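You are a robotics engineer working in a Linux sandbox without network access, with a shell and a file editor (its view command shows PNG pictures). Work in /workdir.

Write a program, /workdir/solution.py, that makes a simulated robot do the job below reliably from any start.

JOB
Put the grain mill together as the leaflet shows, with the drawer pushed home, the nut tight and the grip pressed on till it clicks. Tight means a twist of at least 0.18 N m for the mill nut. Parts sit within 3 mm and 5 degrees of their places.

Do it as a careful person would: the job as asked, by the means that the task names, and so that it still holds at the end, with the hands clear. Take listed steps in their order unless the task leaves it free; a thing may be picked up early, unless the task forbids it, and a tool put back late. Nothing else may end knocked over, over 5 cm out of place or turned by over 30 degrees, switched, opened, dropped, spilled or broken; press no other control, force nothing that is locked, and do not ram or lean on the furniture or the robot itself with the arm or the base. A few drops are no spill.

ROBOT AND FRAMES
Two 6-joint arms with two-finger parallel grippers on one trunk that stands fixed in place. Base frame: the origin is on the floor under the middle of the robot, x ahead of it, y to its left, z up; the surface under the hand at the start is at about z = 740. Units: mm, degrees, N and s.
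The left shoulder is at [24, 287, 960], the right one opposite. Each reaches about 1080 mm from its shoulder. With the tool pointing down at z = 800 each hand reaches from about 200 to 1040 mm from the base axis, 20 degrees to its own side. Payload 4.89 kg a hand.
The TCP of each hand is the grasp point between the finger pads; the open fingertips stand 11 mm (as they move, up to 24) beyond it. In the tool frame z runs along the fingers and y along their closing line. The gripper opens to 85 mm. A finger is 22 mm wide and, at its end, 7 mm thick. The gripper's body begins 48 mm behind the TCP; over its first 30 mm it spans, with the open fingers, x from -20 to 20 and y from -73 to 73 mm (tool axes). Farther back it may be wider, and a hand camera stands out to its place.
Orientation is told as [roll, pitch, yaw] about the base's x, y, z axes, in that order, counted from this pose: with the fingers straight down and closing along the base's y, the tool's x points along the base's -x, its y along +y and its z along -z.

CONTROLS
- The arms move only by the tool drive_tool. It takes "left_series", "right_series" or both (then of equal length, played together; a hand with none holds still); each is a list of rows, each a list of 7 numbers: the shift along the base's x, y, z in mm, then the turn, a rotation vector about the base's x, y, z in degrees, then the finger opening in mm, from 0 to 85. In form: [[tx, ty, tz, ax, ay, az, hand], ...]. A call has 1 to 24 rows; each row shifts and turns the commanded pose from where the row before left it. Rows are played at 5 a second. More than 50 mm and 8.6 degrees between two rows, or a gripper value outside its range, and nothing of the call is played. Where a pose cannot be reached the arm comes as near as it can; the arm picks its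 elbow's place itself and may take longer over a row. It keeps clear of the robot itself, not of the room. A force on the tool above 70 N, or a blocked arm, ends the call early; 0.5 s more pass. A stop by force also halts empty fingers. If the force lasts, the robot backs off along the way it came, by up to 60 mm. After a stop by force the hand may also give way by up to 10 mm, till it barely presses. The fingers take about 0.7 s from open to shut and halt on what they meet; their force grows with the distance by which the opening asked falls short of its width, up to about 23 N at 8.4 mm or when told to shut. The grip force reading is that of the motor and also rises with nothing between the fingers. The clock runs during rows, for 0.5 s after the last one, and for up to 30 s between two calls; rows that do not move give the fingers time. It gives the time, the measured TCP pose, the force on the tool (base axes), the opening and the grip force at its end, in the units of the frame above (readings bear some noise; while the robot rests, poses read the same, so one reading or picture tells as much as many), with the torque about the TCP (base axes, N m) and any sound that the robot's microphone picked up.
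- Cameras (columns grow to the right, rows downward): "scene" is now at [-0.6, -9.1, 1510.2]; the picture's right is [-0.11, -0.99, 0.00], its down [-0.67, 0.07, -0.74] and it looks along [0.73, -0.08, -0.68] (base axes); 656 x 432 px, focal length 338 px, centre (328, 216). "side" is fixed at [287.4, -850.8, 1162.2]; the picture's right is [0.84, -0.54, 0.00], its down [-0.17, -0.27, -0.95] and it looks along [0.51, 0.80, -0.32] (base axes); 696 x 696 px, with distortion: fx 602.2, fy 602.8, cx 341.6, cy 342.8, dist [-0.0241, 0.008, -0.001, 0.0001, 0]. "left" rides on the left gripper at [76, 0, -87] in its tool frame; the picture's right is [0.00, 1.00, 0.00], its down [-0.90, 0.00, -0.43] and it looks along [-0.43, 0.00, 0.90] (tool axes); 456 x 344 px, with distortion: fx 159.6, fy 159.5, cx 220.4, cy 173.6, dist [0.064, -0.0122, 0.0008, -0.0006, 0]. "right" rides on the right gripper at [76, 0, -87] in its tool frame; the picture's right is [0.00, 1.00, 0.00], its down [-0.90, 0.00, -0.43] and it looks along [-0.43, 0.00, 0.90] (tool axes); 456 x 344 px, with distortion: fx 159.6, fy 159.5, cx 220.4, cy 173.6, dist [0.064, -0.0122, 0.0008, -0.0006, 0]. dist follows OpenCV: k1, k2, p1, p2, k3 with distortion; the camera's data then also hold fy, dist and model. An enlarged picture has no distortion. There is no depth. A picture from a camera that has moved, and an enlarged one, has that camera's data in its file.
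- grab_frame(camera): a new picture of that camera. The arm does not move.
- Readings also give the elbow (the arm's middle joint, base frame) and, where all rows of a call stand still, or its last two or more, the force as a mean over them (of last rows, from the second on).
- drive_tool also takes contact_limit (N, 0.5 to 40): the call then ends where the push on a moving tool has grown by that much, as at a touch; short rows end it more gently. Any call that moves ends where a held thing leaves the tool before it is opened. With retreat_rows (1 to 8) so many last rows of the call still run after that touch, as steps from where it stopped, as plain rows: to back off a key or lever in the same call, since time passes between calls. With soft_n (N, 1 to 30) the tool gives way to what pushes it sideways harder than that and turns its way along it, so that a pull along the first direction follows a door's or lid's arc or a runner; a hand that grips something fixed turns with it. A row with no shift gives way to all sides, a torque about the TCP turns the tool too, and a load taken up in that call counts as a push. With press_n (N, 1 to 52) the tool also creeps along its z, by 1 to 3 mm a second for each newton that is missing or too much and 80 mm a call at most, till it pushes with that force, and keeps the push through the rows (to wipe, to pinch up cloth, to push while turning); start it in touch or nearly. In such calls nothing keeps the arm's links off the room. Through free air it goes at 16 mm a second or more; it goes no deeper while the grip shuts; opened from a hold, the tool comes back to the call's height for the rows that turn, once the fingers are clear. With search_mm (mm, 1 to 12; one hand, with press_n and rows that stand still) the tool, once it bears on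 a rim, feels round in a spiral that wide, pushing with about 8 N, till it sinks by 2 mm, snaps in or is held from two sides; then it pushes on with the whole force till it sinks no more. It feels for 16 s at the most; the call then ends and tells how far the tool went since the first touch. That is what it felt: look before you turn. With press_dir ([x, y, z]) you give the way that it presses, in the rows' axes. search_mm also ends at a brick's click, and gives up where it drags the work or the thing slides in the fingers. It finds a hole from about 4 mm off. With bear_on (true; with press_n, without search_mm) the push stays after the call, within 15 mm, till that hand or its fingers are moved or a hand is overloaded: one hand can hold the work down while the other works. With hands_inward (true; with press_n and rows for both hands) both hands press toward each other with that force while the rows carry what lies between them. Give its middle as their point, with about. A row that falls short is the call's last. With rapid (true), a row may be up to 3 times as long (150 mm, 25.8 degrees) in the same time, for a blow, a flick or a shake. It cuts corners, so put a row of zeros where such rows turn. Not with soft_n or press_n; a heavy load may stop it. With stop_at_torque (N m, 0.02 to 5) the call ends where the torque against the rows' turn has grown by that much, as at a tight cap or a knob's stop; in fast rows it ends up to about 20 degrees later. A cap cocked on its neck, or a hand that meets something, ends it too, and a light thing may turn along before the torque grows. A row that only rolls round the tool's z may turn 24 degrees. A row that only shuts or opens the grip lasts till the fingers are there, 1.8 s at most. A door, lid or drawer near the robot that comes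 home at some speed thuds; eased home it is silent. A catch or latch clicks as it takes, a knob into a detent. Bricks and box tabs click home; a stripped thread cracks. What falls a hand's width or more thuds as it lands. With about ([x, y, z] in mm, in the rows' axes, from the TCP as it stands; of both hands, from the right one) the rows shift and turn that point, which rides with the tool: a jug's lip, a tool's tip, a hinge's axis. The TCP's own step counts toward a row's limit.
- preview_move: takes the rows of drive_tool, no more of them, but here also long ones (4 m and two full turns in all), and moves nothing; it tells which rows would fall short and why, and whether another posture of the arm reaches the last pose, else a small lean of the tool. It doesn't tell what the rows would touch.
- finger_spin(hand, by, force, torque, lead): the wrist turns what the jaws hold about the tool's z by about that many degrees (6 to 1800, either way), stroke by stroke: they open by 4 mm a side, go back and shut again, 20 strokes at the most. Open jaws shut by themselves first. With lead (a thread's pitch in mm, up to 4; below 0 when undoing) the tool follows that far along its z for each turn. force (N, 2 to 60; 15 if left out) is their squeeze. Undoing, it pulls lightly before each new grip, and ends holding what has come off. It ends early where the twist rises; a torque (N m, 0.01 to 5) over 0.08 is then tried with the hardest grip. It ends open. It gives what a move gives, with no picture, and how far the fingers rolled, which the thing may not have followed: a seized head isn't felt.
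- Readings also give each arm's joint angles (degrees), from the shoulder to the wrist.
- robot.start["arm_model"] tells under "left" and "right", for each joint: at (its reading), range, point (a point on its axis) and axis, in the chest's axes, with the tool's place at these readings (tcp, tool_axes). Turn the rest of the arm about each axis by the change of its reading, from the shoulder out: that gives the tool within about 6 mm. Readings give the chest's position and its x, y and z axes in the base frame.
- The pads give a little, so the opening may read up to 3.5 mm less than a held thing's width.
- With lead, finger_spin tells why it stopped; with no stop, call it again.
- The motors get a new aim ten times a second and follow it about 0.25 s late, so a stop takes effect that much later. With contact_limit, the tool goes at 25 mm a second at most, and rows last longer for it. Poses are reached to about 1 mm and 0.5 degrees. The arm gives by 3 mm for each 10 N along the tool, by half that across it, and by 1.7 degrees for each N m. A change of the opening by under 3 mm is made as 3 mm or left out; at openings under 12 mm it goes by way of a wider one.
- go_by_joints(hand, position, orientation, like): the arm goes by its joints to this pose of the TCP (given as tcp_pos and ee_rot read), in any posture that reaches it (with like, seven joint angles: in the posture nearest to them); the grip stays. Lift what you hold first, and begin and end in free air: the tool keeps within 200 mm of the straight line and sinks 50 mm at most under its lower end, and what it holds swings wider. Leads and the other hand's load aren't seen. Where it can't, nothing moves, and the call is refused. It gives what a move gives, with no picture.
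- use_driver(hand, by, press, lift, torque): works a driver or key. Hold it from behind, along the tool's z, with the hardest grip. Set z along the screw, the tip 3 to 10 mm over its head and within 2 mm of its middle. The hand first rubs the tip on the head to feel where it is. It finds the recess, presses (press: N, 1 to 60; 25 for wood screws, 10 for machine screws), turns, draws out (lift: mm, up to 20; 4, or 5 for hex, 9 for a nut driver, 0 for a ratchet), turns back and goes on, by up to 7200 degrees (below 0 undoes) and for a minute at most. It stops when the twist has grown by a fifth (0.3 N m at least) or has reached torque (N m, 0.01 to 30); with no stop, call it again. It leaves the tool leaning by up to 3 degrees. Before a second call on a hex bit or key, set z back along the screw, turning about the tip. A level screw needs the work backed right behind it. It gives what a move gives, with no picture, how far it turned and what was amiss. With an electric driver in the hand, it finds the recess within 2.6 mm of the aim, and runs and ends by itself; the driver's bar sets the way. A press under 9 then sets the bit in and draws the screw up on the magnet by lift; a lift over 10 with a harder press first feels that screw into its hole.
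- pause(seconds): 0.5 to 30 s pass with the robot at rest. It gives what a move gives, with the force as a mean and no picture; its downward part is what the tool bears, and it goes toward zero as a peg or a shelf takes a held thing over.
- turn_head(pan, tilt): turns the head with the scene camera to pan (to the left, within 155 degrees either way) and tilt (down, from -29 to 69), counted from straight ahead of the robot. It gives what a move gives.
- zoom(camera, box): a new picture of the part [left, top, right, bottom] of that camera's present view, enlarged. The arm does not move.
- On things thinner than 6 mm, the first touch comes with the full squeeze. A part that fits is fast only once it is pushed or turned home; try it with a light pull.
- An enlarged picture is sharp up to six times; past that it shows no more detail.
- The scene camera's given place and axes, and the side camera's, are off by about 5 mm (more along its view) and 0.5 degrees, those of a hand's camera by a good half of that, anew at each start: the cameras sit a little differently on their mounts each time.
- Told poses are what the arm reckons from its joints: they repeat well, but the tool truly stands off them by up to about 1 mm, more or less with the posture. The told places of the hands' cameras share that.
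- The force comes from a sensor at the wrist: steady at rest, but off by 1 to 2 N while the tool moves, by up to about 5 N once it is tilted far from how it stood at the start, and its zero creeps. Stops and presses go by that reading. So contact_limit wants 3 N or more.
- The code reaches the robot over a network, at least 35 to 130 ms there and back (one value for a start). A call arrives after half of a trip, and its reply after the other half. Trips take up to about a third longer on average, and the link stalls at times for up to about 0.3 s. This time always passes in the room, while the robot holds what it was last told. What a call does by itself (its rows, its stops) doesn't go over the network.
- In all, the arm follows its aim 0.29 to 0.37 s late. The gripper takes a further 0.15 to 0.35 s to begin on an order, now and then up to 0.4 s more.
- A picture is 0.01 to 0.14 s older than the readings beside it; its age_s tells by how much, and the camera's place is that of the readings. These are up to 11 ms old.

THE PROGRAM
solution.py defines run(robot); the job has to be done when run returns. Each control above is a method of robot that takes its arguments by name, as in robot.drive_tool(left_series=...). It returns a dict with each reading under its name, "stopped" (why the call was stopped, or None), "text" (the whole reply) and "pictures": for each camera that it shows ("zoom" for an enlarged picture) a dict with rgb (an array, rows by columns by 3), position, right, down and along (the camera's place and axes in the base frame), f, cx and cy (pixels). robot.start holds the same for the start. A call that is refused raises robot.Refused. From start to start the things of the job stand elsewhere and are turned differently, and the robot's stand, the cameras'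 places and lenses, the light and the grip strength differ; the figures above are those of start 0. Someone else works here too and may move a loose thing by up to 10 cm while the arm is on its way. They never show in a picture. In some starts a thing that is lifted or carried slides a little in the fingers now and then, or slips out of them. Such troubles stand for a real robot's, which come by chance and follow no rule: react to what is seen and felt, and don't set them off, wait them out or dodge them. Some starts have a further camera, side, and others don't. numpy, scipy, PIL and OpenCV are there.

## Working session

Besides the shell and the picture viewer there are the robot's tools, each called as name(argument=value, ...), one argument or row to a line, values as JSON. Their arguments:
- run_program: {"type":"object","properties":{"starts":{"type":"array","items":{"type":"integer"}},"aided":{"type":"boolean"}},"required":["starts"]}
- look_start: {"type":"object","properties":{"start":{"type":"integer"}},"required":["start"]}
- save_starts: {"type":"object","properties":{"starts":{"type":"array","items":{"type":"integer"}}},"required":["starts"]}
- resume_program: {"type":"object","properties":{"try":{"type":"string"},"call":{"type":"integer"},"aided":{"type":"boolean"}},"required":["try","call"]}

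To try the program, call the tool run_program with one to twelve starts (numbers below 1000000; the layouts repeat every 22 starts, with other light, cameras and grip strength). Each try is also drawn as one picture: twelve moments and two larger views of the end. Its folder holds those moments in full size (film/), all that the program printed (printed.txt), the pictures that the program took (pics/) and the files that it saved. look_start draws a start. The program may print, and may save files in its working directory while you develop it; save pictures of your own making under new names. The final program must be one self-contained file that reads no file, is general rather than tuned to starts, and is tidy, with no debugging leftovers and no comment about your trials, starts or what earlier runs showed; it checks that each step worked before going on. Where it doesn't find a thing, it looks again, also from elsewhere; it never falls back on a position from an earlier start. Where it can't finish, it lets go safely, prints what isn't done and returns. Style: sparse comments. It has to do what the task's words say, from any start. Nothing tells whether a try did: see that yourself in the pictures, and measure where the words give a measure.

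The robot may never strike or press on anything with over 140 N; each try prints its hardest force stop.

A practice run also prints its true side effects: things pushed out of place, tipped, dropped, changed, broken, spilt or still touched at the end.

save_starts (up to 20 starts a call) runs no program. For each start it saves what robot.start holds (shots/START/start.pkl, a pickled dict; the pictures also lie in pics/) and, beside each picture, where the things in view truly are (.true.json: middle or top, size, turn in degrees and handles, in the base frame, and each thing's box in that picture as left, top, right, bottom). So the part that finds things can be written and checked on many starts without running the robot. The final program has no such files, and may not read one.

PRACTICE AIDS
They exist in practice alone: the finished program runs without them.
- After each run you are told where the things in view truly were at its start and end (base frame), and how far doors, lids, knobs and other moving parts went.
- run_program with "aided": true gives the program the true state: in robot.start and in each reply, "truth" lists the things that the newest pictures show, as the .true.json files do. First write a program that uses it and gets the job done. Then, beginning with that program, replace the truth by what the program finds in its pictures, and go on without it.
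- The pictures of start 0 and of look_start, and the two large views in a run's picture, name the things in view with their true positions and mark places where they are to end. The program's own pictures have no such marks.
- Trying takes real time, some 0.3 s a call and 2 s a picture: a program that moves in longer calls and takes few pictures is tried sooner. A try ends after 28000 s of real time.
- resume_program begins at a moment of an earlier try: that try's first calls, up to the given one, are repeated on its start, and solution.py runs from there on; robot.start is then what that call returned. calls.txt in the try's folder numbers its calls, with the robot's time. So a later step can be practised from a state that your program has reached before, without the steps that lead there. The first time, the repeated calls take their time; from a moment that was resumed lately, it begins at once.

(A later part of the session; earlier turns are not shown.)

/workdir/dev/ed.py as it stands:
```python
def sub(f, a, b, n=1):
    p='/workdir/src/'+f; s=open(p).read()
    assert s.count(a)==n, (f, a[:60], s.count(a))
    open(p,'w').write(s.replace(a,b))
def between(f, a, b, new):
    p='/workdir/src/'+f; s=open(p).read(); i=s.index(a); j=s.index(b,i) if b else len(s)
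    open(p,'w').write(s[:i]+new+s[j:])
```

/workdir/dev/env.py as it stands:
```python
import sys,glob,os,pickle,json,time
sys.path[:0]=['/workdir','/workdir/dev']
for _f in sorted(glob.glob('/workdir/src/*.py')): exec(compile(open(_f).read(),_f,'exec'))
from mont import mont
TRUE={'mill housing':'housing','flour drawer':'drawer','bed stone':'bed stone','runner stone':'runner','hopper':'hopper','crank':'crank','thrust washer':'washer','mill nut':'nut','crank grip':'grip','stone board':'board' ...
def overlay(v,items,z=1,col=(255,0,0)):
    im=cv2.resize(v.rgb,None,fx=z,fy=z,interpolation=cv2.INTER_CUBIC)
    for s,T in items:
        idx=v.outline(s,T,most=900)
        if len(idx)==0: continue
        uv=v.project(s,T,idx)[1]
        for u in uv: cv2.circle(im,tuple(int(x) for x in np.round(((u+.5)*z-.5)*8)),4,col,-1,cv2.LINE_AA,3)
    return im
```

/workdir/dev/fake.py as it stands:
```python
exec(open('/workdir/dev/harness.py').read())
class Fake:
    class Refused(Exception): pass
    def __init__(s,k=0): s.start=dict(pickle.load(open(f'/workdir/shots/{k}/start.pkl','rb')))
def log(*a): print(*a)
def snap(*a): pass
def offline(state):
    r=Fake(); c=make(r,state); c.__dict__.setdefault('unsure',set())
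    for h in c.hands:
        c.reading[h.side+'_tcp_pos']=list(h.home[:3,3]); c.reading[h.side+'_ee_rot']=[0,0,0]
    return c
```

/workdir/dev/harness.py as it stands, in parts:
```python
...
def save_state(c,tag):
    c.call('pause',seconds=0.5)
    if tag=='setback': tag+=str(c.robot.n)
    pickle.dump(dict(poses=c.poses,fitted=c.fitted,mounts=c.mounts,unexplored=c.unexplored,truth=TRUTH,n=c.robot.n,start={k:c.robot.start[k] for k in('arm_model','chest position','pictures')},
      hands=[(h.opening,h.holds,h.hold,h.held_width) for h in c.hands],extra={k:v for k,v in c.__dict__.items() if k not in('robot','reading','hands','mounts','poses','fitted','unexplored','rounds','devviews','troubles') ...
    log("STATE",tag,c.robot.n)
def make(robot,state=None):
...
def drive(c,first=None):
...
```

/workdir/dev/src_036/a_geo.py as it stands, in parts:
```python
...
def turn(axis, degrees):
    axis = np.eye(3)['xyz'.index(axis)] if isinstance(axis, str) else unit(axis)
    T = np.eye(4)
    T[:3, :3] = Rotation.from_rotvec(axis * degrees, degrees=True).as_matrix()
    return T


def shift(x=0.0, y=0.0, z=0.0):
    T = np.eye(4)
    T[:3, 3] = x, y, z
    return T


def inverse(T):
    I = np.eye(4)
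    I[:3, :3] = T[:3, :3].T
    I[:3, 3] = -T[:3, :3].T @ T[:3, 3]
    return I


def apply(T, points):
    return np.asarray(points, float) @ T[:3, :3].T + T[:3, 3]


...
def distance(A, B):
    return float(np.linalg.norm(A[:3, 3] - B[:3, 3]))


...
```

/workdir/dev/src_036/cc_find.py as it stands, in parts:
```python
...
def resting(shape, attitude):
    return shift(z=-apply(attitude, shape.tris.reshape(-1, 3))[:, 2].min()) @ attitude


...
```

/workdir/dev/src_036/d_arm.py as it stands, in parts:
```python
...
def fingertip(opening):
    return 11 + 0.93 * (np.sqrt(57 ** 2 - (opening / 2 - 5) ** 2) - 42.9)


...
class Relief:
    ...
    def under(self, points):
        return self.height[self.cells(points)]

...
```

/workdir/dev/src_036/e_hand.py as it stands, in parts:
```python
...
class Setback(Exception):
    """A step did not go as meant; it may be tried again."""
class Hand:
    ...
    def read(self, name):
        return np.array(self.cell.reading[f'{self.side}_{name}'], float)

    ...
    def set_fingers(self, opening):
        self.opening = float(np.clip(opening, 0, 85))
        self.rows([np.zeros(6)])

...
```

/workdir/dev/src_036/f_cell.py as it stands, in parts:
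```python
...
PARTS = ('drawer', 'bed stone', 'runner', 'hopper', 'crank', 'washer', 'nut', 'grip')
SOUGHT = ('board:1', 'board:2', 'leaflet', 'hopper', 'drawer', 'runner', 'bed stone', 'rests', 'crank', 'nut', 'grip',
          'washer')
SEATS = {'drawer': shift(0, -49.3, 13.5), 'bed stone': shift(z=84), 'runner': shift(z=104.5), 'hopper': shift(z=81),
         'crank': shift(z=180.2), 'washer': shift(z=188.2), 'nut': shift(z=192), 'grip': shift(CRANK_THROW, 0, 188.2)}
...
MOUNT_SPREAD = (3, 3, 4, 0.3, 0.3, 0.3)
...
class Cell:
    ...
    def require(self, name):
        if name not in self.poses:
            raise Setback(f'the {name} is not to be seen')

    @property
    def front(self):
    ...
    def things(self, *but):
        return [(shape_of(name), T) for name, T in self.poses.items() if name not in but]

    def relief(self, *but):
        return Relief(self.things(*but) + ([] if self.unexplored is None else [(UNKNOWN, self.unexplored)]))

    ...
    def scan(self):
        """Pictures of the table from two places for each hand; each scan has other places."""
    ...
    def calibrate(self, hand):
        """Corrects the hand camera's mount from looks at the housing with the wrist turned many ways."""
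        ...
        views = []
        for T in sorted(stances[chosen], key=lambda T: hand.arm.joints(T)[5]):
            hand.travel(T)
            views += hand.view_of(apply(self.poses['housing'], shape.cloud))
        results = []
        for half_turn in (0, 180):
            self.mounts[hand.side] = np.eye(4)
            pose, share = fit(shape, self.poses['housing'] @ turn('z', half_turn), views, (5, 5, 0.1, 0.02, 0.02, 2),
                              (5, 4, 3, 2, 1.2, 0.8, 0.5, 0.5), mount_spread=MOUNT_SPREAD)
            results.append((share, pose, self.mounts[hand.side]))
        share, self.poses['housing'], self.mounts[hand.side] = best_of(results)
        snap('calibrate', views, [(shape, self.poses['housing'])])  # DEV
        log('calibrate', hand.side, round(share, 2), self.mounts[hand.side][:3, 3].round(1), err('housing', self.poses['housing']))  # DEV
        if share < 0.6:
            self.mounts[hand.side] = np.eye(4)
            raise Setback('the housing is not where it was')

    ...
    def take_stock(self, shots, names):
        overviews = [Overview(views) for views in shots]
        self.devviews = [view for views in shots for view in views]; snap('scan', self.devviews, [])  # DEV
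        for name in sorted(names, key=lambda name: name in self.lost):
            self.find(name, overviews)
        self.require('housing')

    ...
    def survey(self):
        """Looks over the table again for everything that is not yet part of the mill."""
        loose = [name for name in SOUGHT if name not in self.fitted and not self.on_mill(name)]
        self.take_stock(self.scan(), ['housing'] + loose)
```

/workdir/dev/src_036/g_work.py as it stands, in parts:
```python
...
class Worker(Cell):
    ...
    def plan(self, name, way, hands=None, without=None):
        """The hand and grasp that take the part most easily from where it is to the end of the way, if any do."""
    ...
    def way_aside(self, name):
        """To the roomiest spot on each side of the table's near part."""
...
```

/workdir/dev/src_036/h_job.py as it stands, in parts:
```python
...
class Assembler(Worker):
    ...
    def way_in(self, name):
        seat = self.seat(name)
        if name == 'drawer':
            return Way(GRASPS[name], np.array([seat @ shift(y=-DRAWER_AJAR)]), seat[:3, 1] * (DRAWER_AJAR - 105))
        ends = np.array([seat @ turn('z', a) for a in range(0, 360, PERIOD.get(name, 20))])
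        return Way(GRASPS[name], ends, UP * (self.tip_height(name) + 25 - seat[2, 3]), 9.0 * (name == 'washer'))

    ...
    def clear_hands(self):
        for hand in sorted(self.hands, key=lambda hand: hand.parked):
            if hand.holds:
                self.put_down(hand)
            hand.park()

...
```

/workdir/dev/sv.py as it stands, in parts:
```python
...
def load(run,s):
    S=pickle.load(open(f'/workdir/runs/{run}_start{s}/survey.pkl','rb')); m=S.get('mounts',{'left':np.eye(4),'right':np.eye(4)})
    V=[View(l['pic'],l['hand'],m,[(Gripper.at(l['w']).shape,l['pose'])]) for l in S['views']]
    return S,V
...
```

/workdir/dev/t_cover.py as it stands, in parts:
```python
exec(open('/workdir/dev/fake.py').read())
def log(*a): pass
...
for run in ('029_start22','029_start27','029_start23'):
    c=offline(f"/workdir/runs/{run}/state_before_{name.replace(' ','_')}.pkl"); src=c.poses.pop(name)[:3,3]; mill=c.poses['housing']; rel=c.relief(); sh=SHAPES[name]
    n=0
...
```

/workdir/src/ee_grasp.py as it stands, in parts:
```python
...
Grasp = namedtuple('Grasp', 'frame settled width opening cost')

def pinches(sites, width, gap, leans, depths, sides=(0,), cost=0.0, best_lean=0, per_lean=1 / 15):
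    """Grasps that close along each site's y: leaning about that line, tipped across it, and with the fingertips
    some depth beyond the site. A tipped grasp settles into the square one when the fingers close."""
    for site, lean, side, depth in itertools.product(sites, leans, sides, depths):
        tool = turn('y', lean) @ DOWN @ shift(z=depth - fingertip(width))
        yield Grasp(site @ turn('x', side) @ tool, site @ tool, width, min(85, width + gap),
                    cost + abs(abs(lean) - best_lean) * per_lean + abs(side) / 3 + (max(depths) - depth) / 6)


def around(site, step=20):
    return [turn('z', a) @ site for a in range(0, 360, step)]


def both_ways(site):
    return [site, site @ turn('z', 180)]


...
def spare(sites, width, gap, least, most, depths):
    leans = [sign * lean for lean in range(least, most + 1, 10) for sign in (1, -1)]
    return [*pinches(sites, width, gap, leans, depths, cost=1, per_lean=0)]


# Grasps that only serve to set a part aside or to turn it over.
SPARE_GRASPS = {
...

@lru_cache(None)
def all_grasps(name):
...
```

resume_program(
  try="036_start12",
  call=297,
  aided=true,
)

```text
start 12: the program ran to its end; ended at 587 s after 16 calls; force stops 0; side effects: none; picture: runs/038_start12/film.png
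truly, at the start (base frame, mm): mill housing middle [652.0, -6.0, 841.0], turned -92.0 degrees; bed stone middle [616.0, 135.0, 758.0], turned 6.0 degrees; runner stone middle [580.0, 280.0, 790.0], turned -90.0 degrees; hopper middle [739.0, 176.0, 795.0], turned 141.0 degrees; crank middle [740.0, -233.0, 771.0], turned -90.0 degrees; thrust washer middle [655.0, -330.0, 758.0], turned -90.0 degrees; flour drawer middle [603.0, -215.0, 774.0], turned -90.0 degrees; crank grip middle [816.0, -176.0, 753.0], turned 5.0 degrees; mill nut middle [530.0, -332.0, 756.0], turned -1.0 degrees; crank board middle [655.0, -260.0, 748.0], turned -90.0 degrees; stone board middle [655.0, 220.0, 744.0], turned -90.0 degrees
truly, at the end (base frame, mm): mill housing middle [652.0, -6.0, 841.0], turned -92.0 degrees; bed stone middle [653.0, -6.0, 834.0], turned 87.0 degrees; runner stone middle [652.0, -6.0, 886.0], turned -92.0 degrees; hopper middle [653.0, -6.0, 868.0], turned 128.0 degrees; crank middle [644.0, -132.0, 767.0], turned -129.0 degrees; thrust washer middle [655.0, -330.0, 758.0], turned -90.0 degrees; flour drawer middle [635.0, -6.0, 780.0], turned -92.0 degrees; crank grip middle [816.0, -176.0, 753.0], turned 5.0 degrees; mill nut middle [530.0, -332.0, 756.0], turned -1.0 degrees; stone board middle [655.0, 220.0, 744.0], turned -90.0 degrees; mill leaflet middle [932.0, -23.0, 873.0], turned -91.0 degrees
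truly, parts that move: light switch rocker turns from -7 (shut) to 7 (open) degrees: -7 at the start, -7 to -7 on the way, -7 at the end
FAILED Setback('the housing is not where it was')
```

```bash
cd /workdir && cat src/c_see.py | sed -n '60,145p'; tail -5 runs/038_start12/log.txt
```

```text
        for shape, pose in things:
            q = self.local(apply(pose, shape.tris))
            for corners in self.pixels(q[(q[..., 2] > 22).all(1)]):
                cv2.fillConvexPoly(mask, np.round(np.clip(corners, -9000, 9000)).astype(np.int32), 1)
        return cv2.dilate(mask, np.ones((2 * grow + 1,) * 2, np.uint8)) > 0

    def clear_pixels(self):
        clear = ~self.silhouette(self.blockers, 8)
        clear[[0, -1]] = clear[:, [0, -1]] = False
        return clear.astype(np.uint8)

    def outline(self, shape, pose, others=(), most=500):
        """Indices of the shape's edge points that this view should show."""
        T = inverse(self.pose) @ pose
        q = apply(T, shape.dots)
        facing = np.einsum('nkj,nj->nk', shape.sides @ T[:3, :3].T, q) < 0
        shown = np.where(shape.sharp, facing.any(1), facing[:, 0] != facing[:, 1])
        index = np.flatnonzero(shown & (q[:, 2] > 20) & self.within(self.pixels(q)))
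        if len(index) > 2 * most:
            index = index[np.linspace(0, len(index) - 1, 2 * most).astype(int)]
        in_front = [(shape, pose), *others, *(blocker for blocker in self.blockers if blocker[0] is not shape)]
        index = index[~hidden(self.pose, q[index], in_front)]
        return index[np.linspace(0, len(index) - 1, min(most, len(index))).astype(int)]

    def project(self, shape, pose, index):
        """Camera points, pixels, picture normals and picture lengths of the indexed edge points."""
        T = inverse(self.pose) @ pose
        q, t = apply(T, shape.dots[index]), shape.tangents[index] @ T[:3, :3].T
        run = t[:, :2] - q[:, :2] * t[:, 2:] / q[:, 2:]
        normal = unit(np.c_[-run[:, 1], run[:, 0]])
        return q, self.pixels(q), normal, np.minimum(np.linalg.norm(run, axis=1), 1) * shape.span[index]

    def steps_across(self, uv, normal, reach):
        """Offsets along each normal, and the strength of the picture's edge where it peaks there."""
        count = int(np.ceil(reach)) + 2
        offsets = np.arange(-count, count + 1.0)
        sideways = np.c_[normal[:, 1], -normal[:, 0]]
        line = uv[:, None] + offsets[None, :, None] * normal[:, None]
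        profile = sum(cv2.remap(self.tone, (line + s * sideways[:, None]).astype(np.float32), None, cv2.INTER_LINEAR,
                                borderMode=cv2.BORDER_REPLICATE) for s in (-2, -0.7, 0.7, 2)) / 4
        change = (profile[:, 2:] - profile[:, :-2]) / 2
        grey = change.mean(2)
        slope = np.sqrt(grey ** 2 + 3 * ((change - grey[..., None]) ** 2).mean(2))
        before, here, after = slope[:, :-2], slope[:, 1:-1], slope[:, 2:]
        peak = (here >= before) & (here > after)
        exact = offsets[2:-2] + np.where(peak, 0.5 * (before - after) / np.minimum(before - 2 * here + after, -1e-6), 0)
        return exact, np.where(peak, here ** 2 / (here ** 2 + FAINT_EDGE ** 2), 0)

    def match(self, shape, pose, index, reach):
        """For each edge point: miss (mm), weight, and the direction in which moving it closes the miss."""
        q, uv, normal, length = self.project(shape, pose, index)
        scale = q[:, 2] / self.f
        sigma = np.maximum(reach / scale, 1.0)[:, None]
        offsets, strength = self.steps_across(uv, normal, min(2.5 * sigma.max(), 45))
        merit = strength * np.exp(-0.5 * (offsets / sigma) ** 2)
        best = (np.arange(len(q)), merit.argmax(1))
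        pull = np.c_[normal, -np.einsum('ij,ij->i', normal, q[:, :2]) / q[:, 2]]
        return offsets[best] * scale, merit[best], length, pull, q


def fit(shape, pose, views, spread, reaches=(3, 2, 1.2, 0.7, 0.4), others=(), axes=np.eye(3), mount_spread=None):
    """Moves the shape onto the views' edges. `spread` is how far it may be off along and about `axes`; with
    `mount_spread` the camera's mount is corrected too. Returns the pose and the share of its edges that show."""
    prior = np.diag(1 / np.square(np.r_[spread, [1e-4] * 6 if mount_spread is None else mount_spread]))
    basis, moved, share = np.kron(np.eye(2), axes), np.zeros(12), 0.0
    for k, reach in enumerate(np.repeat(reaches, 2)):
        if k % 4 == 0:
            shown = [view.outline(shape, pose, others) for view in views]
        middle = apply(pose, shape.middle)
        H, g, found, total = prior.copy(), -prior @ moved, 0.0, 1e-9
        for view, index in zip(views, shown):
            if len(index) < 5:
                continue
            miss, merit, length, pull, q = view.match(shape, pose, index, reach)
            push = pull @ view.pose[:3, :3].T
            J = np.c_[np.c_[push, np.radians(np.cross(apply(view.pose, q) - middle, push))] @ basis,
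                      -pull, -np.radians(np.cross(q, pull))]
            H += J.T @ (J * (merit * length)[:, None])
            g += J.T @ (merit * length * miss)
            found, total = found + merit @ length, total + length.sum()
        step = np.linalg.solve(H, g)
        moved += step
        pose, share = nudged(pose, basis @ step[:6], middle), found / total
        if mount_spread is not None:
            views[0].mounts[views[0].camera] = views[0].mounts[views[0].camera] @ nudged(np.eye(4), step[6:])
    return pose, share
  File "/workdir/src/f_cell.py", line 132, in calibrate
    raise Setback('the housing is not where it was')
<run_path>.Setback: the housing is not where it was

 586.9 STATE fail 16
```

```bash
cd /workdir && python - <<'E'
exec(open('dev/ed.py').read())
sub('f_cell.py',"(5, 4, 3, 2, 1.2, 0.8, 0.5, 0.5), mount_spread=MOUNT_SPREAD)","(5, 4, 3, 2, 1.2, 0.8, 0.5, 0.5), self.things('housing'), mount_spread=MOUNT_SPREAD)")
E
cat >> dev/harness.py <<'E'


def rebuild(c, mill, fitted, lost, near):
    c.unexplored=None
    c.poses['housing']=mill; c.fitted=list(fitted)
    for n in fitted: c.poses[n]=mill@SEATS[n]
    for h in c.hands:
        h.set_fingers(85)
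    c.clear_hands()
    for h in c.hands[::-1]: c.calibrate(h)
    for n in fitted: c.poses[n]=c.poses['housing']@SEATS[n]
    c.take_stock(c.scan(),[n for n in SOUGHT if n not in fitted and n!=lost])
    c.lost[lost]=[np.array(near,float)]; c.unsure.add(lost)
    save_state(c,'rebuilt')
    c.survey()
def restart(robot,k):
    S=pickle.load(open(f'/workdir/shots/{k}/start.pkl','rb'))
    robot.start={**S,**robot.start,'pictures':S['pictures']}
    return make(robot)
E
cat > solution.py <<'E'
exec(open('/workdir/dev/harness.py').read())
def run(robot):
    drive(restart(robot,12), lambda c: rebuild(c, shift(652,-6,740)@turn('z',-92), PARTS[:4], 'crank', (660,-100,950)))
E
```

```text
(no output)
```

resume_program(
  try="036_start12",
  call=297,
  aided=true,
)

```text
start 12: the program ran to its end; ended at 1576 s after 574 calls; force stops 0; side effects: none; picture: runs/039_start12/film.png
truly, at the start (base frame, mm): mill housing middle [652.0, -6.0, 841.0], turned -92.0 degrees; bed stone middle [616.0, 135.0, 758.0], turned 6.0 degrees; runner stone middle [580.0, 280.0, 790.0], turned -90.0 degrees; hopper middle [739.0, 176.0, 795.0], turned 141.0 degrees; crank middle [740.0, -233.0, 771.0], turned -90.0 degrees; thrust washer middle [655.0, -330.0, 758.0], turned -90.0 degrees; flour drawer middle [603.0, -215.0, 774.0], turned -90.0 degrees; crank grip middle [816.0, -176.0, 753.0], turned 5.0 degrees; mill nut middle [530.0, -332.0, 756.0], turned -1.0 degrees; crank board middle [655.0, -260.0, 748.0], turned -90.0 degrees; stone board middle [655.0, 220.0, 744.0], turned -90.0 degrees
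truly, at the end (base frame, mm): mill housing middle [652.0, -6.0, 841.0], turned -91.0 degrees; runner stone middle [652.0, -6.0, 886.0], turned -92.0 degrees; hopper middle [653.0, -6.0, 868.0], turned 128.0 degrees; crank middle [652.0, -19.0, 935.0], turned -92.0 degrees; thrust washer middle [652.0, -6.0, 929.0], turned -64.0 degrees; flour drawer middle [635.0, -6.0, 780.0], turned -91.0 degrees; crank grip middle [816.0, -176.0, 753.0], turned 5.0 degrees; mill nut middle [652.0, -6.0, 939.0], turned -42.0 degrees; mill leaflet middle [932.0, -23.0, 873.0], turned -91.0 degrees; crank board middle [655.0, -260.0, 748.0], turned -90.0 degrees
truly, parts that move: light switch rocker turns from -7 (shut) to 7 (open) degrees: -7 at the start, -7 to -7 on the way, -7 at the end
Setback: the grip cannot be reached.
Setback: the grip cannot be reached.
Setback: the grip is not where it was.
Setback: the grip cannot be reached.
Setback: the grip is not to be seen.
Setback: the grip cannot be reached.
Setback: the grip is not where it was.
Setback: the grip cannot be reached.
FAILED Setback('too many setbacks')
```

```bash
cd /workdir && grep -n "crank" runs/039_start12/log.txt | head -40 | cut -c1-190; grep -n "STATE" runs/039_start12/log.txt; awk '/STATE before_grip/{f=1} f' runs/039_start12/log.txt | head -30 | cut -c1-190
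```

```text
20: 684.1 find crank 0.46 ERR[ 0.7 -1.3 -2.2] yaw-1.1 t3
21: 717.1 rummage crank 0.48 ERR[ 0.3 -0.8  1.2] yaw-0.6 t3 0
22: 717.1 rummage crank 0.24 ERR[10.4 74.4 18. ] yaw-142.6 t3 25
23: 748.8 STATE before_crank 93
24: 753.5 refit crank 0.64 0.56 3.3
25: 753.5 study crank 0.64 0.69 moved [ 0.6 -0.3 -1.8] tilt 3.3 ERR[ 1.  -1.1 -0.4] yaw-0.9 t3
26: 758.0 refit crank 0.66 0.49 3.3
27: 758.0 study crank 0.66 0.77 moved [ 0.6  0.1 -2.1] tilt 3.3 ERR[ 0.9 -0.7 -0.6] yaw-0.8 t3
28: 758.0 plan crank Way 3.2 right (array([-0.  ,  0.06, -1.  ]), array([ 0.,  0., 24.]), 1.3)
29: 763.1 refit crank 0.64 0.61 7.5
30: 763.1 study crank 0.61 0.69 moved [0.1 0.5 2.1] tilt 0.0 ERR[ 1.  -0.2  1.5] yaw-0.2 t3
31: 765.5 refit crank 0.66 0.61 2.9
32: 765.5 study crank 0.61 0.69 moved [0.  0.4 2.1] tilt 0.0 ERR[ 0.9 -0.4  1.5] yaw-0.1 t3
33: 765.5 plan crank Way 3.2 right (array([ 0.04,  0.17, -0.98]), array([ 1.,  0., 24.]), 2.0)
36: 776.4 closed crank 30.8 29.4 [-0.3 -0.9 -1. ] [-0.  -0.1  0.2]
38: 778.4 load crank 0.71 [ 1.72 -1.53  0.65] [ 0.  -2.7  0.9] ERR[ 0.8 -1.9  1.2] yaw-1.0 t3
42: 791.8 load crank 0.72 [ 0.44  1.49 -0.28] [ 0.1 19.1  3.8] ERR[ 0.4 -1.7  0.1] yaw-0.8 t19
46: 804.9 bears crank [ 0.5  0.1 -0.8] [ 0.3  0.  -1.2]
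48: 812.4 confirm crank 0.73 [-0.7 -0.  -1.1] 0.2 0.4 ERR[ 0.8 -0.7 -0.5] yaw-1.1 t0
10: 660.2 STATE rebuilt 49
23: 748.8 STATE before_crank 93
49: 814.2 STATE before_washer 134
70: 871.0 STATE before_nut 173
101:1125.4 STATE before_grip 227
110:1137.0 STATE setback233 233
129:1184.8 STATE setback271 271
143:1255.7 STATE setback325 325
164:1330.4 STATE setback379 379
175:1381.8 STATE setback423 423
196:1463.1 STATE setback482 482
210:1529.1 STATE setback531 531
230:1574.9 STATE setback569 569
240:1576.4 STATE fail 574
1125.4 STATE before_grip 227
1125.4 plan grip Way inf None None
1130.6 refit grip 0.8 0.8 83.9
1130.6 study grip 0.8 0.83 moved [ 1.2 -1.   0. ] tilt 78.0 ERR[ 1.4 -1.7  0.1] yaw-87.0 t78
1135.0 refit grip 0.78 0.78 78.0
1135.0 study grip 0.78 0.89 moved [ 1.6 -0.9  0. ] tilt 78.0 ERR[ 1.8 -1.6  0.1] yaw-86.8 t78
1135.0 plan grip Way inf None None
1135.0 plan grip WayAside inf None None
1135.0 SETBACK the grip cannot be reached
1137.0 STATE setback233 233
1161.8 still housing 0.55 ERR[ 1.6 -0.3  1. ] yaw-0.3 t0
1161.8 still board:1 0.81 ERR[-0.5  1.  -0.2] yaw-179.9 t0
1161.8 still board:2 0.77 ERR[ 0.3 -1.8 -4.6] yaw179.4 t0
1161.8 still leaflet 0.51 ERR[ 2.2 -2.1 -0.9] yaw0.1 t0
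1161.8 still rests 0.48 
1161.8 find grip 0.55 ERR[ 1.9 -1.9  0.3] yaw-86.2 t78
1168.4 refit grip 0.78 0.79 83.8
1168.4 study grip 0.79 0.83 moved [-0.3 -0.2 -0. ] tilt 78.0 ERR[ 1.6 -2.   0.1] yaw-87.0 t78
1172.8 refit grip 0.81 0.81 77.8
1172.8 study grip 0.81 0.9 moved [-0.3  0.1 -0. ] tilt 78.0 ERR[ 1.7 -1.8  0.1] yaw-87.0 t78
1172.8 plan grip Way inf None None
1178.5 refit grip 0.79 0.8 83.3
1178.5 study grip 0.8 0.83 moved [-0.2 -0.1  0. ] tilt 78.0 ERR[ 1.5 -1.8  0.1] yaw-87.1 t78
1182.9 refit grip 0.8 0.8 77.9
1182.9 study grip 0.8 0.89 moved [-0.   0.1  0. ] tilt 78.0 ERR[ 1.6 -1.6  0.1] yaw-87.1 t78
1182.9 plan grip Way inf None None
1182.9 plan grip WayAside inf None None
1182.9 SETBACK the grip cannot be reached
1184.8 STATE setback271 271
1211.2 still housing 0.59 ERR[1.4 0.3 0.8] yaw-0.5 t0
```

```bash
cd /workdir && cat > dev/t_cover2.py <<'E'
exec(open('/workdir/dev/fake.py').read())
def log(*a): pass
import glob
name=sys.argv[1]; N=int(sys.argv[2]); kinds=sys.argv[3].split(','); rng=np.random.default_rng(1); verbose=len(sys.argv)>4
t0=time.time(); sh=SHAPES[name]; res={k:[0,0,0] for k in kinds}
for run in ('035_start49','035_start52','031_start26','032_start45'):
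    c=offline(f"/workdir/runs/{run}/state_before_{name.replace(' ','_')}.pkl"); T0=c.poses.pop(name); src=T0[:3,3]; mill=c.poses['housing']; rel=c.relief()
    for kind in kinds:
        n=0; tries=0
        while n<N and tries<20000:
            tries+=1
            lie=rng.integers(len(ATTITUDES[name])) if rng.random()<0.4 and kind!='moved' else 0
            T=turn('z',rng.uniform(0,360))@ATTITUDES[name][lie]; T=resting(sh,shift(*-apply(T,sh.middle))@T)
            if kind=='moved': p=src+np.r_[rng.uniform(-100,100,2),0]
            if kind=='leaflet':
                p=apply(c.poses['leaflet'],(rng.uniform(-220,220),-99-sh.radius-rng.uniform(-10,25),0))
                if p[0]>960: p=None; break
            if kind=='mill':
                p=apply(mill@turn('z',90*rng.integers(4)),(rng.uniform(-80,80),55+sh.radius*rng.uniform(0.2,1.3),0))
            if p[0]<c.front+20: continue
            T=shift(p[0],p[1],TABLE)@T; P=apply(T,sh.cloud); rise=(rel.under(P)-P[:,2]).max()
            if rise>17: continue
            T=shift(z=rise)@T
            if kind!='mill' and rel.under(apply(T,sh.middle)[None])[0]<TABLE+rise-2: continue
            n+=1; res[kind][0]+=1; c.poses[name]=T
            if c.plan(name,c.way_in(name))[0]: res[kind][1]+=1; continue
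            h,g=c.plan(name,c.way_aside(name))
            if h is None and not any(c.plan(name,c.way_aside(name),without=o)[0] for o in sorted([o for o in PARTS if o in c.poses and o not in c.fitted and o!=name],key=lambda o:distance(c.poses[o],T))[:1] if distance(c.poses[o],T)<150):
                res[kind][2]+=1
                if verbose: print(run,kind,'lie',lie,'mill',apply(inverse(mill)@T,sh.middle).round(),'leaf',apply(inverse(c.poses['leaflet'])@T,sh.middle).round(),T[:3,3].round(),(inverse(mill)@T)[:3,2].round(2),flush=True)
        c.poses.pop(name,None)
print(name,'total/direct/unreachable',res,round(time.time()-t0))
E
export OMP_NUM_THREADS=1; for n in grip nut washer; do timeout 180 python dev/t_cover2.py $n 10 moved,leaflet,mill; done
```

```text
grip total/direct/unreachable {'moved': [40, 34, 3], 'leaflet': [2, 2, 0], 'mill': [40, 16, 14]} 17
nut total/direct/unreachable {'moved': [40, 40, 0], 'leaflet': [5, 0, 0], 'mill': [40, 0, 2]} 76
washer total/direct/unreachable {'moved': [40, 40, 0], 'leaflet': [0, 0, 0], 'mill': [40, 19, 10]} 41
```

```bash
cd /workdir && export OMP_NUM_THREADS=1; for n in crank hopper runner "bed stone" drawer; do timeout 110 python dev/t_cover2.py "$n" 6 moved,leaflet,mill; done
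```

```text
crank total/direct/unreachable {'moved': [24, 20, 0], 'leaflet': [24, 19, 0], 'mill': [24, 19, 0]} 49
hopper total/direct/unreachable {'moved': [24, 24, 0], 'leaflet': [14, 9, 0], 'mill': [24, 20, 0]} 55
runner total/direct/unreachable {'moved': [24, 24, 0], 'leaflet': [7, 5, 0], 'mill': [24, 19, 0]} 15
bed stone total/direct/unreachable {'moved': [24, 23, 0], 'leaflet': [6, 4, 0], 'mill': [24, 14, 0]} 41
drawer total/direct/unreachable {'moved': [24, 24, 0], 'leaflet': [20, 17, 3], 'mill': [24, 18, 1]} 25
```

```bash
cd /workdir && sed -i 's/if p\[0\]>960: p=None; break/if p[0]>1000: continue/' dev/t_cover2.py && export OMP_NUM_THREADS=1; for n in grip washer drawer; do timeout 180 python dev/t_cover2.py $n 10 moved,leaflet,mill v; done
```

```text
035_start49 leaflet lie 0 mill [115. 326.  12.] leaf [  61. -140.   13.] [986. -95. 749.] [-0.92  0.34  0.21]
035_start49 leaflet lie 0 mill [ 46. 331.  12.] leaf [  -8. -143.   13.] [974. -23. 749.] [-0.71  0.68  0.21]
035_start49 leaflet lie 0 mill [-14. 350.  12.] leaf [ -70. -130.   13.] [989.  75. 749.] [0.95 0.23 0.21]
035_start49 leaflet lie 0 mill [169. 327.  12.] leaf [ 114. -132.   13.] [ 994. -108.  749.] [0.97 0.12 0.21]
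035_start49 mill lie 0 mill [-18.  79.  27.] leaf [ -43. -400.   28.] [724.   3. 764.] [-0.93  0.3   0.21]
035_start49 mill lie 0 mill [-62. -76.  27.] leaf [ -70. -560.   28.] [556.  62. 764.] [0.88 0.43 0.21]
035_start49 mill lie 0 mill [-67. -76.  27.] leaf [ -74. -560.   28.] [563.  69. 764.] [0.97 0.09 0.21]
035_start49 mill lie 0 mill [83. 70. 27.] leaf [  58. -398.   28.] [722. -96. 764.] [-0.76  0.61  0.21]
035_start52 leaflet lie 0 mill [-51. 339.  12.] leaf [ -26. -127.   13.] [985. -11. 749.] [-0.88  0.43  0.21]
035_start52 leaflet lie 0 mill [ 67. 356.  12.] leaf [  93. -119.   13.] [1003. -132.  749.] [-0.94 -0.27  0.21]
035_start52 leaflet lie 0 mill [-123.  335.   12.] leaf [ -98. -126.   13.] [987.  62. 749.] [-0.87  0.45  0.21]
035_start52 mill lie 0 mill [83. 34. 27.] leaf [  86. -441.   27.] [ 694. -108.  763.] [-0.52 -0.83  0.21]
035_start52 mill lie 0 mill [-79. -61.  27.] leaf [ -83. -524.   27.] [581.  79. 763.] [0.11 0.97 0.21]
035_start52 mill lie 0 mill [ 76. -34.  27.] leaf [  74. -509.   27.] [592. -74. 763.] [0.29 0.93 0.21]
035_start52 mill lie 0 mill [-77. -43.  27.] leaf [ -80. -506.   27.] [638.  72. 763.] [ 0.12 -0.97  0.21]
035_start52 mill lie 0 mill [-36.  84.  26.] leaf [ -30. -383.   27.] [730.  36. 763.] [0.8  0.56 0.21]
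031_start26 moved lie 0 mill [379. 473.  11.] leaf [347. -38.  13.] [1077. -390.  749.] [0.58 0.79 0.21]
031_start26 moved lie 0 mill [420. 466.  11.] leaf [388. -47.  13.] [1075. -426.  749.] [0.87 0.46 0.21]
031_start26 leaflet lie 0 mill [ 14. 355.  11.] leaf [ -24. -137.   13.] [974. -24. 749.] [0.36 0.91 0.21]
031_start26 leaflet lie 0 mill [-44. 353.  11.] leaf [ -81. -137.   13.] [975.  15. 749.] [-0.53  0.82  0.21]
031_start26 leaflet lie 0 mill [-42. 352.  11.] leaf [ -80. -137.   13.] [986.  43. 749.] [0.93 0.31 0.21]
031_start26 leaflet lie 0 mill [ 20. 357.  11.] leaf [ -17. -136.   13.] [980. -24. 749.] [0.69 0.7  0.21]
031_start26 mill lie 0 mill [ 49. -82.  27.] leaf [ -10. -575.   29.] [545. -29. 764.] [0.87 0.45 0.21]
031_start26 mill lie 0 mill [ 37. -76.  27.] leaf [ -22. -569.   29.] [565. -16. 764.] [ 0.96 -0.19  0.21]
031_start26 mill lie 0 mill [83. 55. 27.] leaf [  31. -440.   29.] [671. -97. 764.] [-0.46  0.86  0.21]
031_start26 mill lie 0 mill [-41. -77.  27.] leaf [-100. -566.   29.] [566.  63. 764.] [ 0.97 -0.1   0.21]
032_start45 leaflet lie 0 mill [-179.  362.   12.] leaf [-168. -119.   13.] [958. 277. 749.] [0.98 0.08 0.21]
032_start45 mill lie 0 mill [28. 83. 27.] leaf [  78. -365.   28.] [713.  39. 764.] [ 0.92 -0.32  0.21]
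032_start45 mill lie 0 mill [-72.  75.  27.] leaf [ -19. -387.   28.] [706. 106. 764.] [-0.65 -0.73  0.21]
032_start45 mill lie 0 mill [ 41. -81.  27.] leaf [ 115. -526.   29.] [536.   4. 764.] [0.86 0.47 0.21]
032_start45 mill lie 0 mill [-18.  81.  27.] leaf [  32. -373.   28.] [711.  47. 764.] [-0.93 -0.3   0.21]
032_start45 mill lie 0 mill [ 76. -53.  27.] leaf [ 145. -492.   28.] [598. -54. 764.] [-0.57 -0.8   0.21]
032_start45 mill lie 0 mill [-46.  79.  27.] leaf [   5. -380.   28.] [692. 113. 764.] [0.97 0.12 0.21]
grip total/direct/unreachable {'moved': [40, 37, 2], 'leaflet': [40, 18, 12], 'mill': [40, 13, 19]} 29
035_start49 leaflet lie 0 mill [130. 329.   1.] leaf [  76. -134.    2.] [997. -90. 740.] [-0. -0.  1.]
035_start49 leaflet lie 0 mill [ 25. 343.   0.] leaf [ -30. -132.    2.] [996.  16. 740.] [-0. -0.  1.]
035_start49 leaflet lie 0 mill [ 88. 332.   1.] leaf [  34. -136.    2.] [994. -48. 740.] [-0. -0.  1.]
035_start49 leaflet lie 0 mill [-32. 345.   0.] leaf [ -86. -137.    2.] [990.  72. 740.] [-0. -0.  1.]
035_start49 leaflet lie 0 mill [101. 335.   1.] leaf [  46. -132.    2.] [998. -60. 740.] [-0. -0.  1.]
035_start49 leaflet lie 0 mill [-38. 353.   0.] leaf [ -93. -129.    2.] [997.  80. 740.] [-0. -0.  1.]
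035_start49 leaflet lie 0 mill [ 36. 343.   1.] leaf [ -18. -131.    2.] [997.   5. 740.] [-0. -0.  1.]
035_start49 mill lie 1 mill [77. 58. 27.] leaf [  54. -410.   28.] [719. -76. 768.] [-0.67  0.75 -0.  ]
035_start49 mill lie 1 mill [36. 70. 27.] leaf [  12. -402.   28.] [725. -32. 768.] [0.19 0.98 0.  ]
035_start49 mill lie 0 mill [ 28. -71.  16.] leaf [  20. -543.   18.] [586. -43. 755.] [-0. -0.  1.]
035_start52 leaflet lie 0 mill [ 14. 350.   1.] leaf [  40. -120.    2.] [1000.  -59.  740.] [0. 0. 1.]
035_start52 leaflet lie 0 mill [-14. 335.   1.] leaf [  11. -132.    2.] [988. -30. 740.] [0. 0. 1.]
035_start52 leaflet lie 0 mill [-53. 334.   1.] leaf [ -28. -130.    2.] [991.   8. 740.] [0. 0. 1.]
035_start52 leaflet lie 0 mill [-118.  332.    1.] leaf [ -93. -127.    2.] [996.  73. 740.] [0. 0. 1.]
035_start52 leaflet lie 0 mill [ -6. 345.   1.] leaf [  19. -123.    2.] [997. -39. 740.] [0. 0. 1.]
035_start52 mill lie 1 mill [ 68. -60.  26.] leaf [  62. -532.   26.] [587. -69. 767.] [ 0.99  0.13 -0.  ]
035_start52 mill lie 1 mill [-69. -73.  26.] leaf [ -76. -535.   26.] [589.  68. 767.] [ 0.91 -0.42 -0.  ]
035_start52 mill lie 1 mill [-48. -63.  26.] leaf [ -54. -527.   26.] [594.  46. 767.] [ 0.91  0.41 -0.  ]
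031_start26 leaflet lie 1 mill [182. 365.  13.] leaf [ 144. -135.   14.] [ 994. -199.  754.] [ 0.88  0.47 -0.  ]
031_start26 leaflet lie 0 mill [-41. 357.   0.] leaf [ -79. -132.    2.] [997.  23. 740.] [ 0. -0.  1.]
031_start26 leaflet lie 0 mill [-39. 359.   0.] leaf [ -77. -129.    2.] [1000.   21.  740.] [ 0. -0.  1.]
031_start26 leaflet lie 1 mill [165. 368.  11.] leaf [ 126. -131.   13.] [ 998. -181.  753.] [ 0.98  0.2  -0.  ]
031_start26 leaflet lie 0 mill [-87. 352.   0.] leaf [-126. -135.    2.] [994.  69. 740.] [ 0. -0.  1.]
031_start26 leaflet lie 0 mill [-23. 358.   0.] leaf [ -61. -132.    2.] [997.   5. 740.] [ 0. -0.  1.]
031_start26 leaflet lie 0 mill [-90. 357.   0.] leaf [-128. -130.    2.] [999.  71. 740.] [ 0. -0.  1.]
031_start26 mill lie 1 mill [-20.  70.  26.] leaf [ -72. -419.   29.] [708.  16. 768.] [0.3  0.95 0.  ]
032_start45 leaflet lie 0 mill [151. 317.   1.] leaf [ 166. -114.    2.] [957. -77. 740.] [ 0. -0.  1.]
032_start45 leaflet lie 1 mill [ 29. 335.  12.] leaf [  43. -115.   13.] [961.  45. 753.] [-0.92 -0.39  0.  ]
032_start45 mill lie 1 mill [ 65. -23.  26.] leaf [ 131. -464.   27.] [610. -33. 767.] [-0.91 -0.41  0.  ]
032_start45 mill lie 1 mill [63. 32. 26.] leaf [ 121. -409.   27.] [664. -24. 767.] [-1.   -0.03  0.  ]
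032_start45 mill lie 1 mill [-73.  58.  26.] leaf [ -18. -403.   28.] [675. 117. 767.] [ 0.5  -0.87 -0.  ]
washer total/direct/unreachable {'moved': [40, 40, 0], 'leaflet': [40, 12, 21], 'mill': [40, 24, 10]} 44
035_start49 leaflet lie 4 mill [-115.  309.   68.] leaf [-163. -179.   69.] [921. 157. 842.] [0.44 0.9  0.  ]
035_start49 leaflet lie 4 mill [-108.  287.   68.] leaf [-154. -199.   69.] [922. 165. 842.] [1.   0.03 0.  ]
035_start49 mill lie 2 mill [155.  31.  55.] leaf [ 134. -425.   56.] [ 684. -191.  799.] [0.03 1.   0.  ]
035_start49 mill lie 4 mill [102.   8.  74.] leaf [  84. -454.   75.] [ 681. -132.  848.] [-1.   -0.03 -0.  ]
035_start49 mill lie 3 mill [ -8. 151.  48.] leaf [ -40. -324.   48.] [771.  48. 791.] [-0.1  1.   0. ]
031_start26 leaflet lie 4 mill [-16. 316.  60.] leaf [ -57. -176.   61.] [927.   3. 834.] [0.03 1.   0.  ]
032_start45 leaflet lie 3 mill [ 96. 263.  46.] leaf [ 118. -176.   48.] [861.  -5. 791.] [-0.24  0.97  0.  ]
032_start45 leaflet lie 1 mill [-28. 275.  25.] leaf [  -5. -183.   26.] [926.  88. 792.] [-0.  0. -1.]
032_start45 mill lie 3 mill [  9. 132.  61.] leaf [  52. -318.   63.] [747.   3. 806.] [-0.86 -0.52  0.  ]
032_start45 mill lie 2 mill [  54. -129.   46.] leaf [ 135. -570.   48.] [503. -74. 791.] [-0.53  0.85  0.  ]
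drawer total/direct/unreachable {'moved': [40, 40, 0], 'leaflet': [40, 25, 5], 'mill': [40, 27, 5]} 52
```

```bash
cd /workdir && python - <<'E'
exec(open('dev/ed.py').read())
between('ee_grasp.py',"# Grasps that only serve","@lru_cache",'''def endwise(low, high, depths):
    """Grasps that close along a round part's axis."""
    sites = [T for site in both_ways(shift(z=(low + high) / 2)) for T in around(site @ turn('x', 90), 10)[:36]]
    return [*pinches(sites, high - low, 14, (0,), depths, (0, -12, 12), cost=4)]


# Grasps that only serve to set a part aside or to turn it over.
SPARE_GRASPS = {
    'drawer': spare([T for x in (-55, 55) for T in both_ways(shift(x, -3.8, 22))], 7.6, 18, 180, 180, (12,))
    + spare([T for x in (-39.7, 39.7) for T in both_ways(shift(x, 45, 36) @ turn('z', 90))], 4.8, 20, 0, 50, (9,)),
    'bed stone': spare(around(shift(z=6)) + around(shift(z=14)), 58, 16, 0, 180, (7,)) + endwise(0, 20, (-12,)),
    'runner': spare(around(shift(z=50)), 23.6, 20, 40, 100, (10,)),
    'hopper': spare(around(shift(z=24)), 76.2, 9, 70, 180, (9,)),
    'crank': spare(both_ways(shift(z=4)), 33.2, 14, 120, 180, (4, 8))
    + [grasp for x in (32, 46, 60) for leans in (range(-40, 41, 10), range(140, 221, 10))
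       for grasp in pinches(both_ways(shift(x, 0, 4)), 24 - x / 11, 14, leans, (1, 3, 8), cost=x / 3, per_lean=0)],
    'washer': spare(around(shift(z=1.9)), 25.6, 14, 40, 140, (6,)) + endwise(0, 3.8, (-3,)),
    'nut': spare(around(shift(z=7)) + around(shift(z=11)), 30, 14, 10, 180, (3, 7)) + endwise(0, 16, (2,)),
    'grip': spare(around(shift(z=29)), 30, 14, 20, 160, (3, 8)) + endwise(0, 41.5, (3, 6))}


''')
sub('ee_grasp.py','''    sites = [T for site in both_ways(shift(z=(low + high) / 2)) for T in around(site @ turn('x', 90), 10)[:36]]
''','''    sites = [T for site in both_ways(np.eye(4)) for T in around(shift(z=(low + high) / 2) @ turn('x', 90) @ site, 10)]
''')
E
export OMP_NUM_THREADS=1; for n in grip washer; do timeout 250 python dev/t_cover2.py $n 10 moved,leaflet,mill v; done
```

```text
035_start52 mill lie 0 mill [83. 34. 27.] leaf [  86. -441.   27.] [ 694. -108.  763.] [-0.52 -0.83  0.21]
035_start52 mill lie 0 mill [ 76. -34.  27.] leaf [  74. -509.   27.] [592. -74. 763.] [0.29 0.93 0.21]
031_start26 mill lie 0 mill [ 37. -76.  27.] leaf [ -22. -569.   29.] [565. -16. 764.] [ 0.96 -0.19  0.21]
grip total/direct/unreachable {'moved': [40, 37, 0], 'leaflet': [40, 18, 0], 'mill': [40, 13, 3]} 35
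035_start49 leaflet lie 0 mill [130. 329.   1.] leaf [  76. -134.    2.] [997. -90. 740.] [-0. -0.  1.]
035_start49 leaflet lie 0 mill [ 25. 343.   0.] leaf [ -30. -132.    2.] [996.  16. 740.] [-0. -0.  1.]
035_start49 leaflet lie 0 mill [ 88. 332.   1.] leaf [  34. -136.    2.] [994. -48. 740.] [-0. -0.  1.]
035_start49 leaflet lie 0 mill [-32. 345.   0.] leaf [ -86. -137.    2.] [990.  72. 740.] [-0. -0.  1.]
035_start49 leaflet lie 0 mill [101. 335.   1.] leaf [  46. -132.    2.] [998. -60. 740.] [-0. -0.  1.]
035_start49 leaflet lie 0 mill [-38. 353.   0.] leaf [ -93. -129.    2.] [997.  80. 740.] [-0. -0.  1.]
035_start49 leaflet lie 0 mill [ 36. 343.   1.] leaf [ -18. -131.    2.] [997.   5. 740.] [-0. -0.  1.]
035_start49 mill lie 1 mill [36. 70. 27.] leaf [  12. -402.   28.] [725. -32. 768.] [0.19 0.98 0.  ]
035_start49 mill lie 0 mill [ 28. -71.  16.] leaf [  20. -543.   18.] [586. -43. 755.] [-0. -0.  1.]
035_start49 mill lie 0 mill [ 71. -52.  16.] leaf [  60. -520.   18.] [611. -83. 755.] [-0. -0.  1.]
035_start52 leaflet lie 0 mill [ 14. 350.   1.] leaf [  40. -120.    2.] [1000.  -59.  740.] [0. 0. 1.]
035_start52 leaflet lie 0 mill [-14. 335.   1.] leaf [  11. -132.    2.] [988. -30. 740.] [0. 0. 1.]
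035_start52 leaflet lie 0 mill [-53. 334.   1.] leaf [ -28. -130.    2.] [991.   8. 740.] [0. 0. 1.]
035_start52 leaflet lie 0 mill [-118.  332.    1.] leaf [ -93. -127.    2.] [996.  73. 740.] [0. 0. 1.]
035_start52 leaflet lie 0 mill [ -6. 345.   1.] leaf [  19. -123.    2.] [997. -39. 740.] [0. 0. 1.]
035_start52 mill lie 1 mill [-48. -63.  26.] leaf [ -54. -527.   26.] [594.  46. 767.] [ 0.91  0.41 -0.  ]
031_start26 leaflet lie 0 mill [-41. 357.   0.] leaf [ -79. -132.    2.] [997.  23. 740.] [ 0. -0.  1.]
031_start26 leaflet lie 0 mill [-39. 359.   0.] leaf [ -77. -129.    2.] [1000.   21.  740.] [ 0. -0.  1.]
031_start26 leaflet lie 0 mill [-87. 352.   0.] leaf [-126. -135.    2.] [994.  69. 740.] [ 0. -0.  1.]
031_start26 leaflet lie 0 mill [-23. 358.   0.] leaf [ -61. -132.    2.] [997.   5. 740.] [ 0. -0.  1.]
031_start26 leaflet lie 0 mill [-90. 357.   0.] leaf [-128. -130.    2.] [999.  71. 740.] [ 0. -0.  1.]
031_start26 mill lie 1 mill [-20.  70.  26.] leaf [ -72. -419.   29.] [708.  16. 768.] [0.3  0.95 0.  ]
032_start45 leaflet lie 0 mill [151. 317.   1.] leaf [ 166. -114.    2.] [957. -77. 740.] [ 0. -0.  1.]
032_start45 mill lie 1 mill [ 65. -23.  26.] leaf [ 131. -464.   27.] [610. -33. 767.] [-0.91 -0.41  0.  ]
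032_start45 mill lie 1 mill [63. 32. 26.] leaf [ 121. -409.   27.] [664. -24. 767.] [-1.   -0.03  0.  ]
washer total/direct/unreachable {'moved': [40, 40, 0], 'leaflet': [40, 12, 18], 'mill': [40, 24, 7]} 60
```

```bash
cd /workdir && python - <<'E'
exec(open('dev/ed.py').read())
between('ee_grasp.py',"def pinches","def around",'''def pinches(sites, width, gap, leans, depths, sides=(0,), cost=0.0, best_lean=0, per_lean=1 / 15, offsets=(0,)):
    """Grasps that close along each site's y: leaning about that line, tipped across it, and with the fingertips
    some depth beyond the site and some way beside it. A tipped grasp settles into the square one as it closes."""
    for site, lean, side, depth, offset in itertools.product(sites, leans, sides, depths, offsets):
        tool = turn('y', lean) @ DOWN @ shift(offset, 0, depth - fingertip(width))
        yield Grasp(site @ turn('x', side) @ tool, site @ tool, width, min(85, width + gap),
                    cost + abs(abs(lean) - best_lean) * per_lean + abs(side) / 3 + (max(depths) - depth) / 6)


''')
sub('ee_grasp.py',"""    'washer': spare(around(shift(z=1.9)), 25.6, 14, 40, 140, (6,)) + endwise(0, 3.8, (-3,)),""",
"""    'washer': spare(around(shift(z=1.9)), 25.6, 14, 40, 140, (6,)) + endwise(3.8, (-3,))
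    + [*pinches(around(shift(z=1.9), 15), 25.6, 10, (-35, -22, 22, 35), (-1, 0), cost=5, offsets=(-7, 7))],""")
sub('ee_grasp.py',"def endwise(low, high, depths):","def endwise(length, depths):")
sub('ee_grasp.py',"shift(z=(low + high) / 2)","shift(z=length / 2)")
sub('ee_grasp.py',"high - low","length")
sub('ee_grasp.py',"endwise(0, ","endwise(",3)
sub('f_cell.py',"""        if name not in self.poses:
            raise Setback(f'the {name} is not to be seen')
""","""        if name not in self.poses:
            del self.lost.get(name, [])[1:]
            raise Setback(f'the {name} is not to be seen')
""")
E
export OMP_NUM_THREADS=1; for n in washer; do timeout 250 python dev/t_cover2.py $n 10 leaflet,mill v; done; sed -n '1p;295,299p;522,526p' runs/039_start12/calls.txt
```

```text
035_start49 mill lie 1 mill [36. 70. 27.] leaf [  12. -402.   28.] [725. -32. 768.] [0.19 0.98 0.  ]
035_start49 mill lie 0 mill [ 28. -71.  16.] leaf [  20. -543.   18.] [586. -43. 755.] [-0. -0.  1.]
031_start26 mill lie 1 mill [-20.  70.  26.] leaf [ -72. -419.   29.] [708.  16. 768.] [0.3  0.95 0.  ]
032_start45 leaflet lie 0 mill [151. 317.   1.] leaf [ 166. -114.    2.] [957. -77. 740.] [ 0. -0.  1.]
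washer total/direct/unreachable {'leaflet': [40, 10, 1], 'mill': [40, 27, 3]} 43
1 3.3 s drive_tool
295 547.7 s drive_tool
296 549.1 s drive_tool
297 550.7 s drive_tool
298 552.5 s drive_tool
299 554.5 s drive_tool
522 1124.0 s zoom
523 1124.1 s zoom
524 1125.4 s pause
525 1127.1 s drive_tool
526 1130.6 s drive_tool
```

```bash
cd /workdir && cat > solution.py <<'E'
exec(open('/workdir/dev/harness.py').read())
def run(robot):
    drive(make(robot,'/workdir/runs/039_start12/state_before_grip.pkl'), True)
E
```

```text
(no output)
```

resume_program(
  try="039_start12",
  call=524,
  aided=true,
)

```text
start 12: the program ran to its end; ended at 1255 s after 76 calls; force stops 0; side effects: none; picture: runs/040_start12/film.png
truly, at the start (base frame, mm): mill housing middle [652.0, -6.0, 841.0], turned -92.0 degrees; bed stone middle [616.0, 135.0, 758.0], turned 6.0 degrees; runner stone middle [580.0, 280.0, 790.0], turned -90.0 degrees; hopper middle [739.0, 176.0, 795.0], turned 141.0 degrees; crank middle [740.0, -233.0, 771.0], turned -90.0 degrees; thrust washer middle [655.0, -330.0, 758.0], turned -90.0 degrees; flour drawer middle [603.0, -215.0, 774.0], turned -90.0 degrees; crank grip middle [816.0, -176.0, 753.0], turned 5.0 degrees; mill nut middle [530.0, -332.0, 756.0], turned -1.0 degrees; crank board middle [655.0, -260.0, 748.0], turned -90.0 degrees; stone board middle [655.0, 220.0, 744.0], turned -90.0 degrees
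truly, at the end (base frame, mm): mill housing middle [652.0, -6.0, 841.0], turned -92.0 degrees; runner stone middle [652.0, -6.0, 886.0], turned -99.0 degrees; hopper middle [652.0, -6.0, 868.0], turned 128.0 degrees; crank middle [649.0, -19.0, 935.0], turned -102.0 degrees; thrust washer middle [652.0, -6.0, 929.0], turned -88.0 degrees; flour drawer middle [635.0, -6.0, 780.0], turned -92.0 degrees; crank grip middle [634.0, -89.0, 948.0], turned 12.0 degrees; mill nut middle [652.0, -6.0, 939.0], turned -42.0 degrees
truly, parts that move: light switch rocker turns from -7 (shut) to 7 (open) degrees: -7 at the start, -7 to -7 on the way, -7 at the end
DONE 1255.1
```

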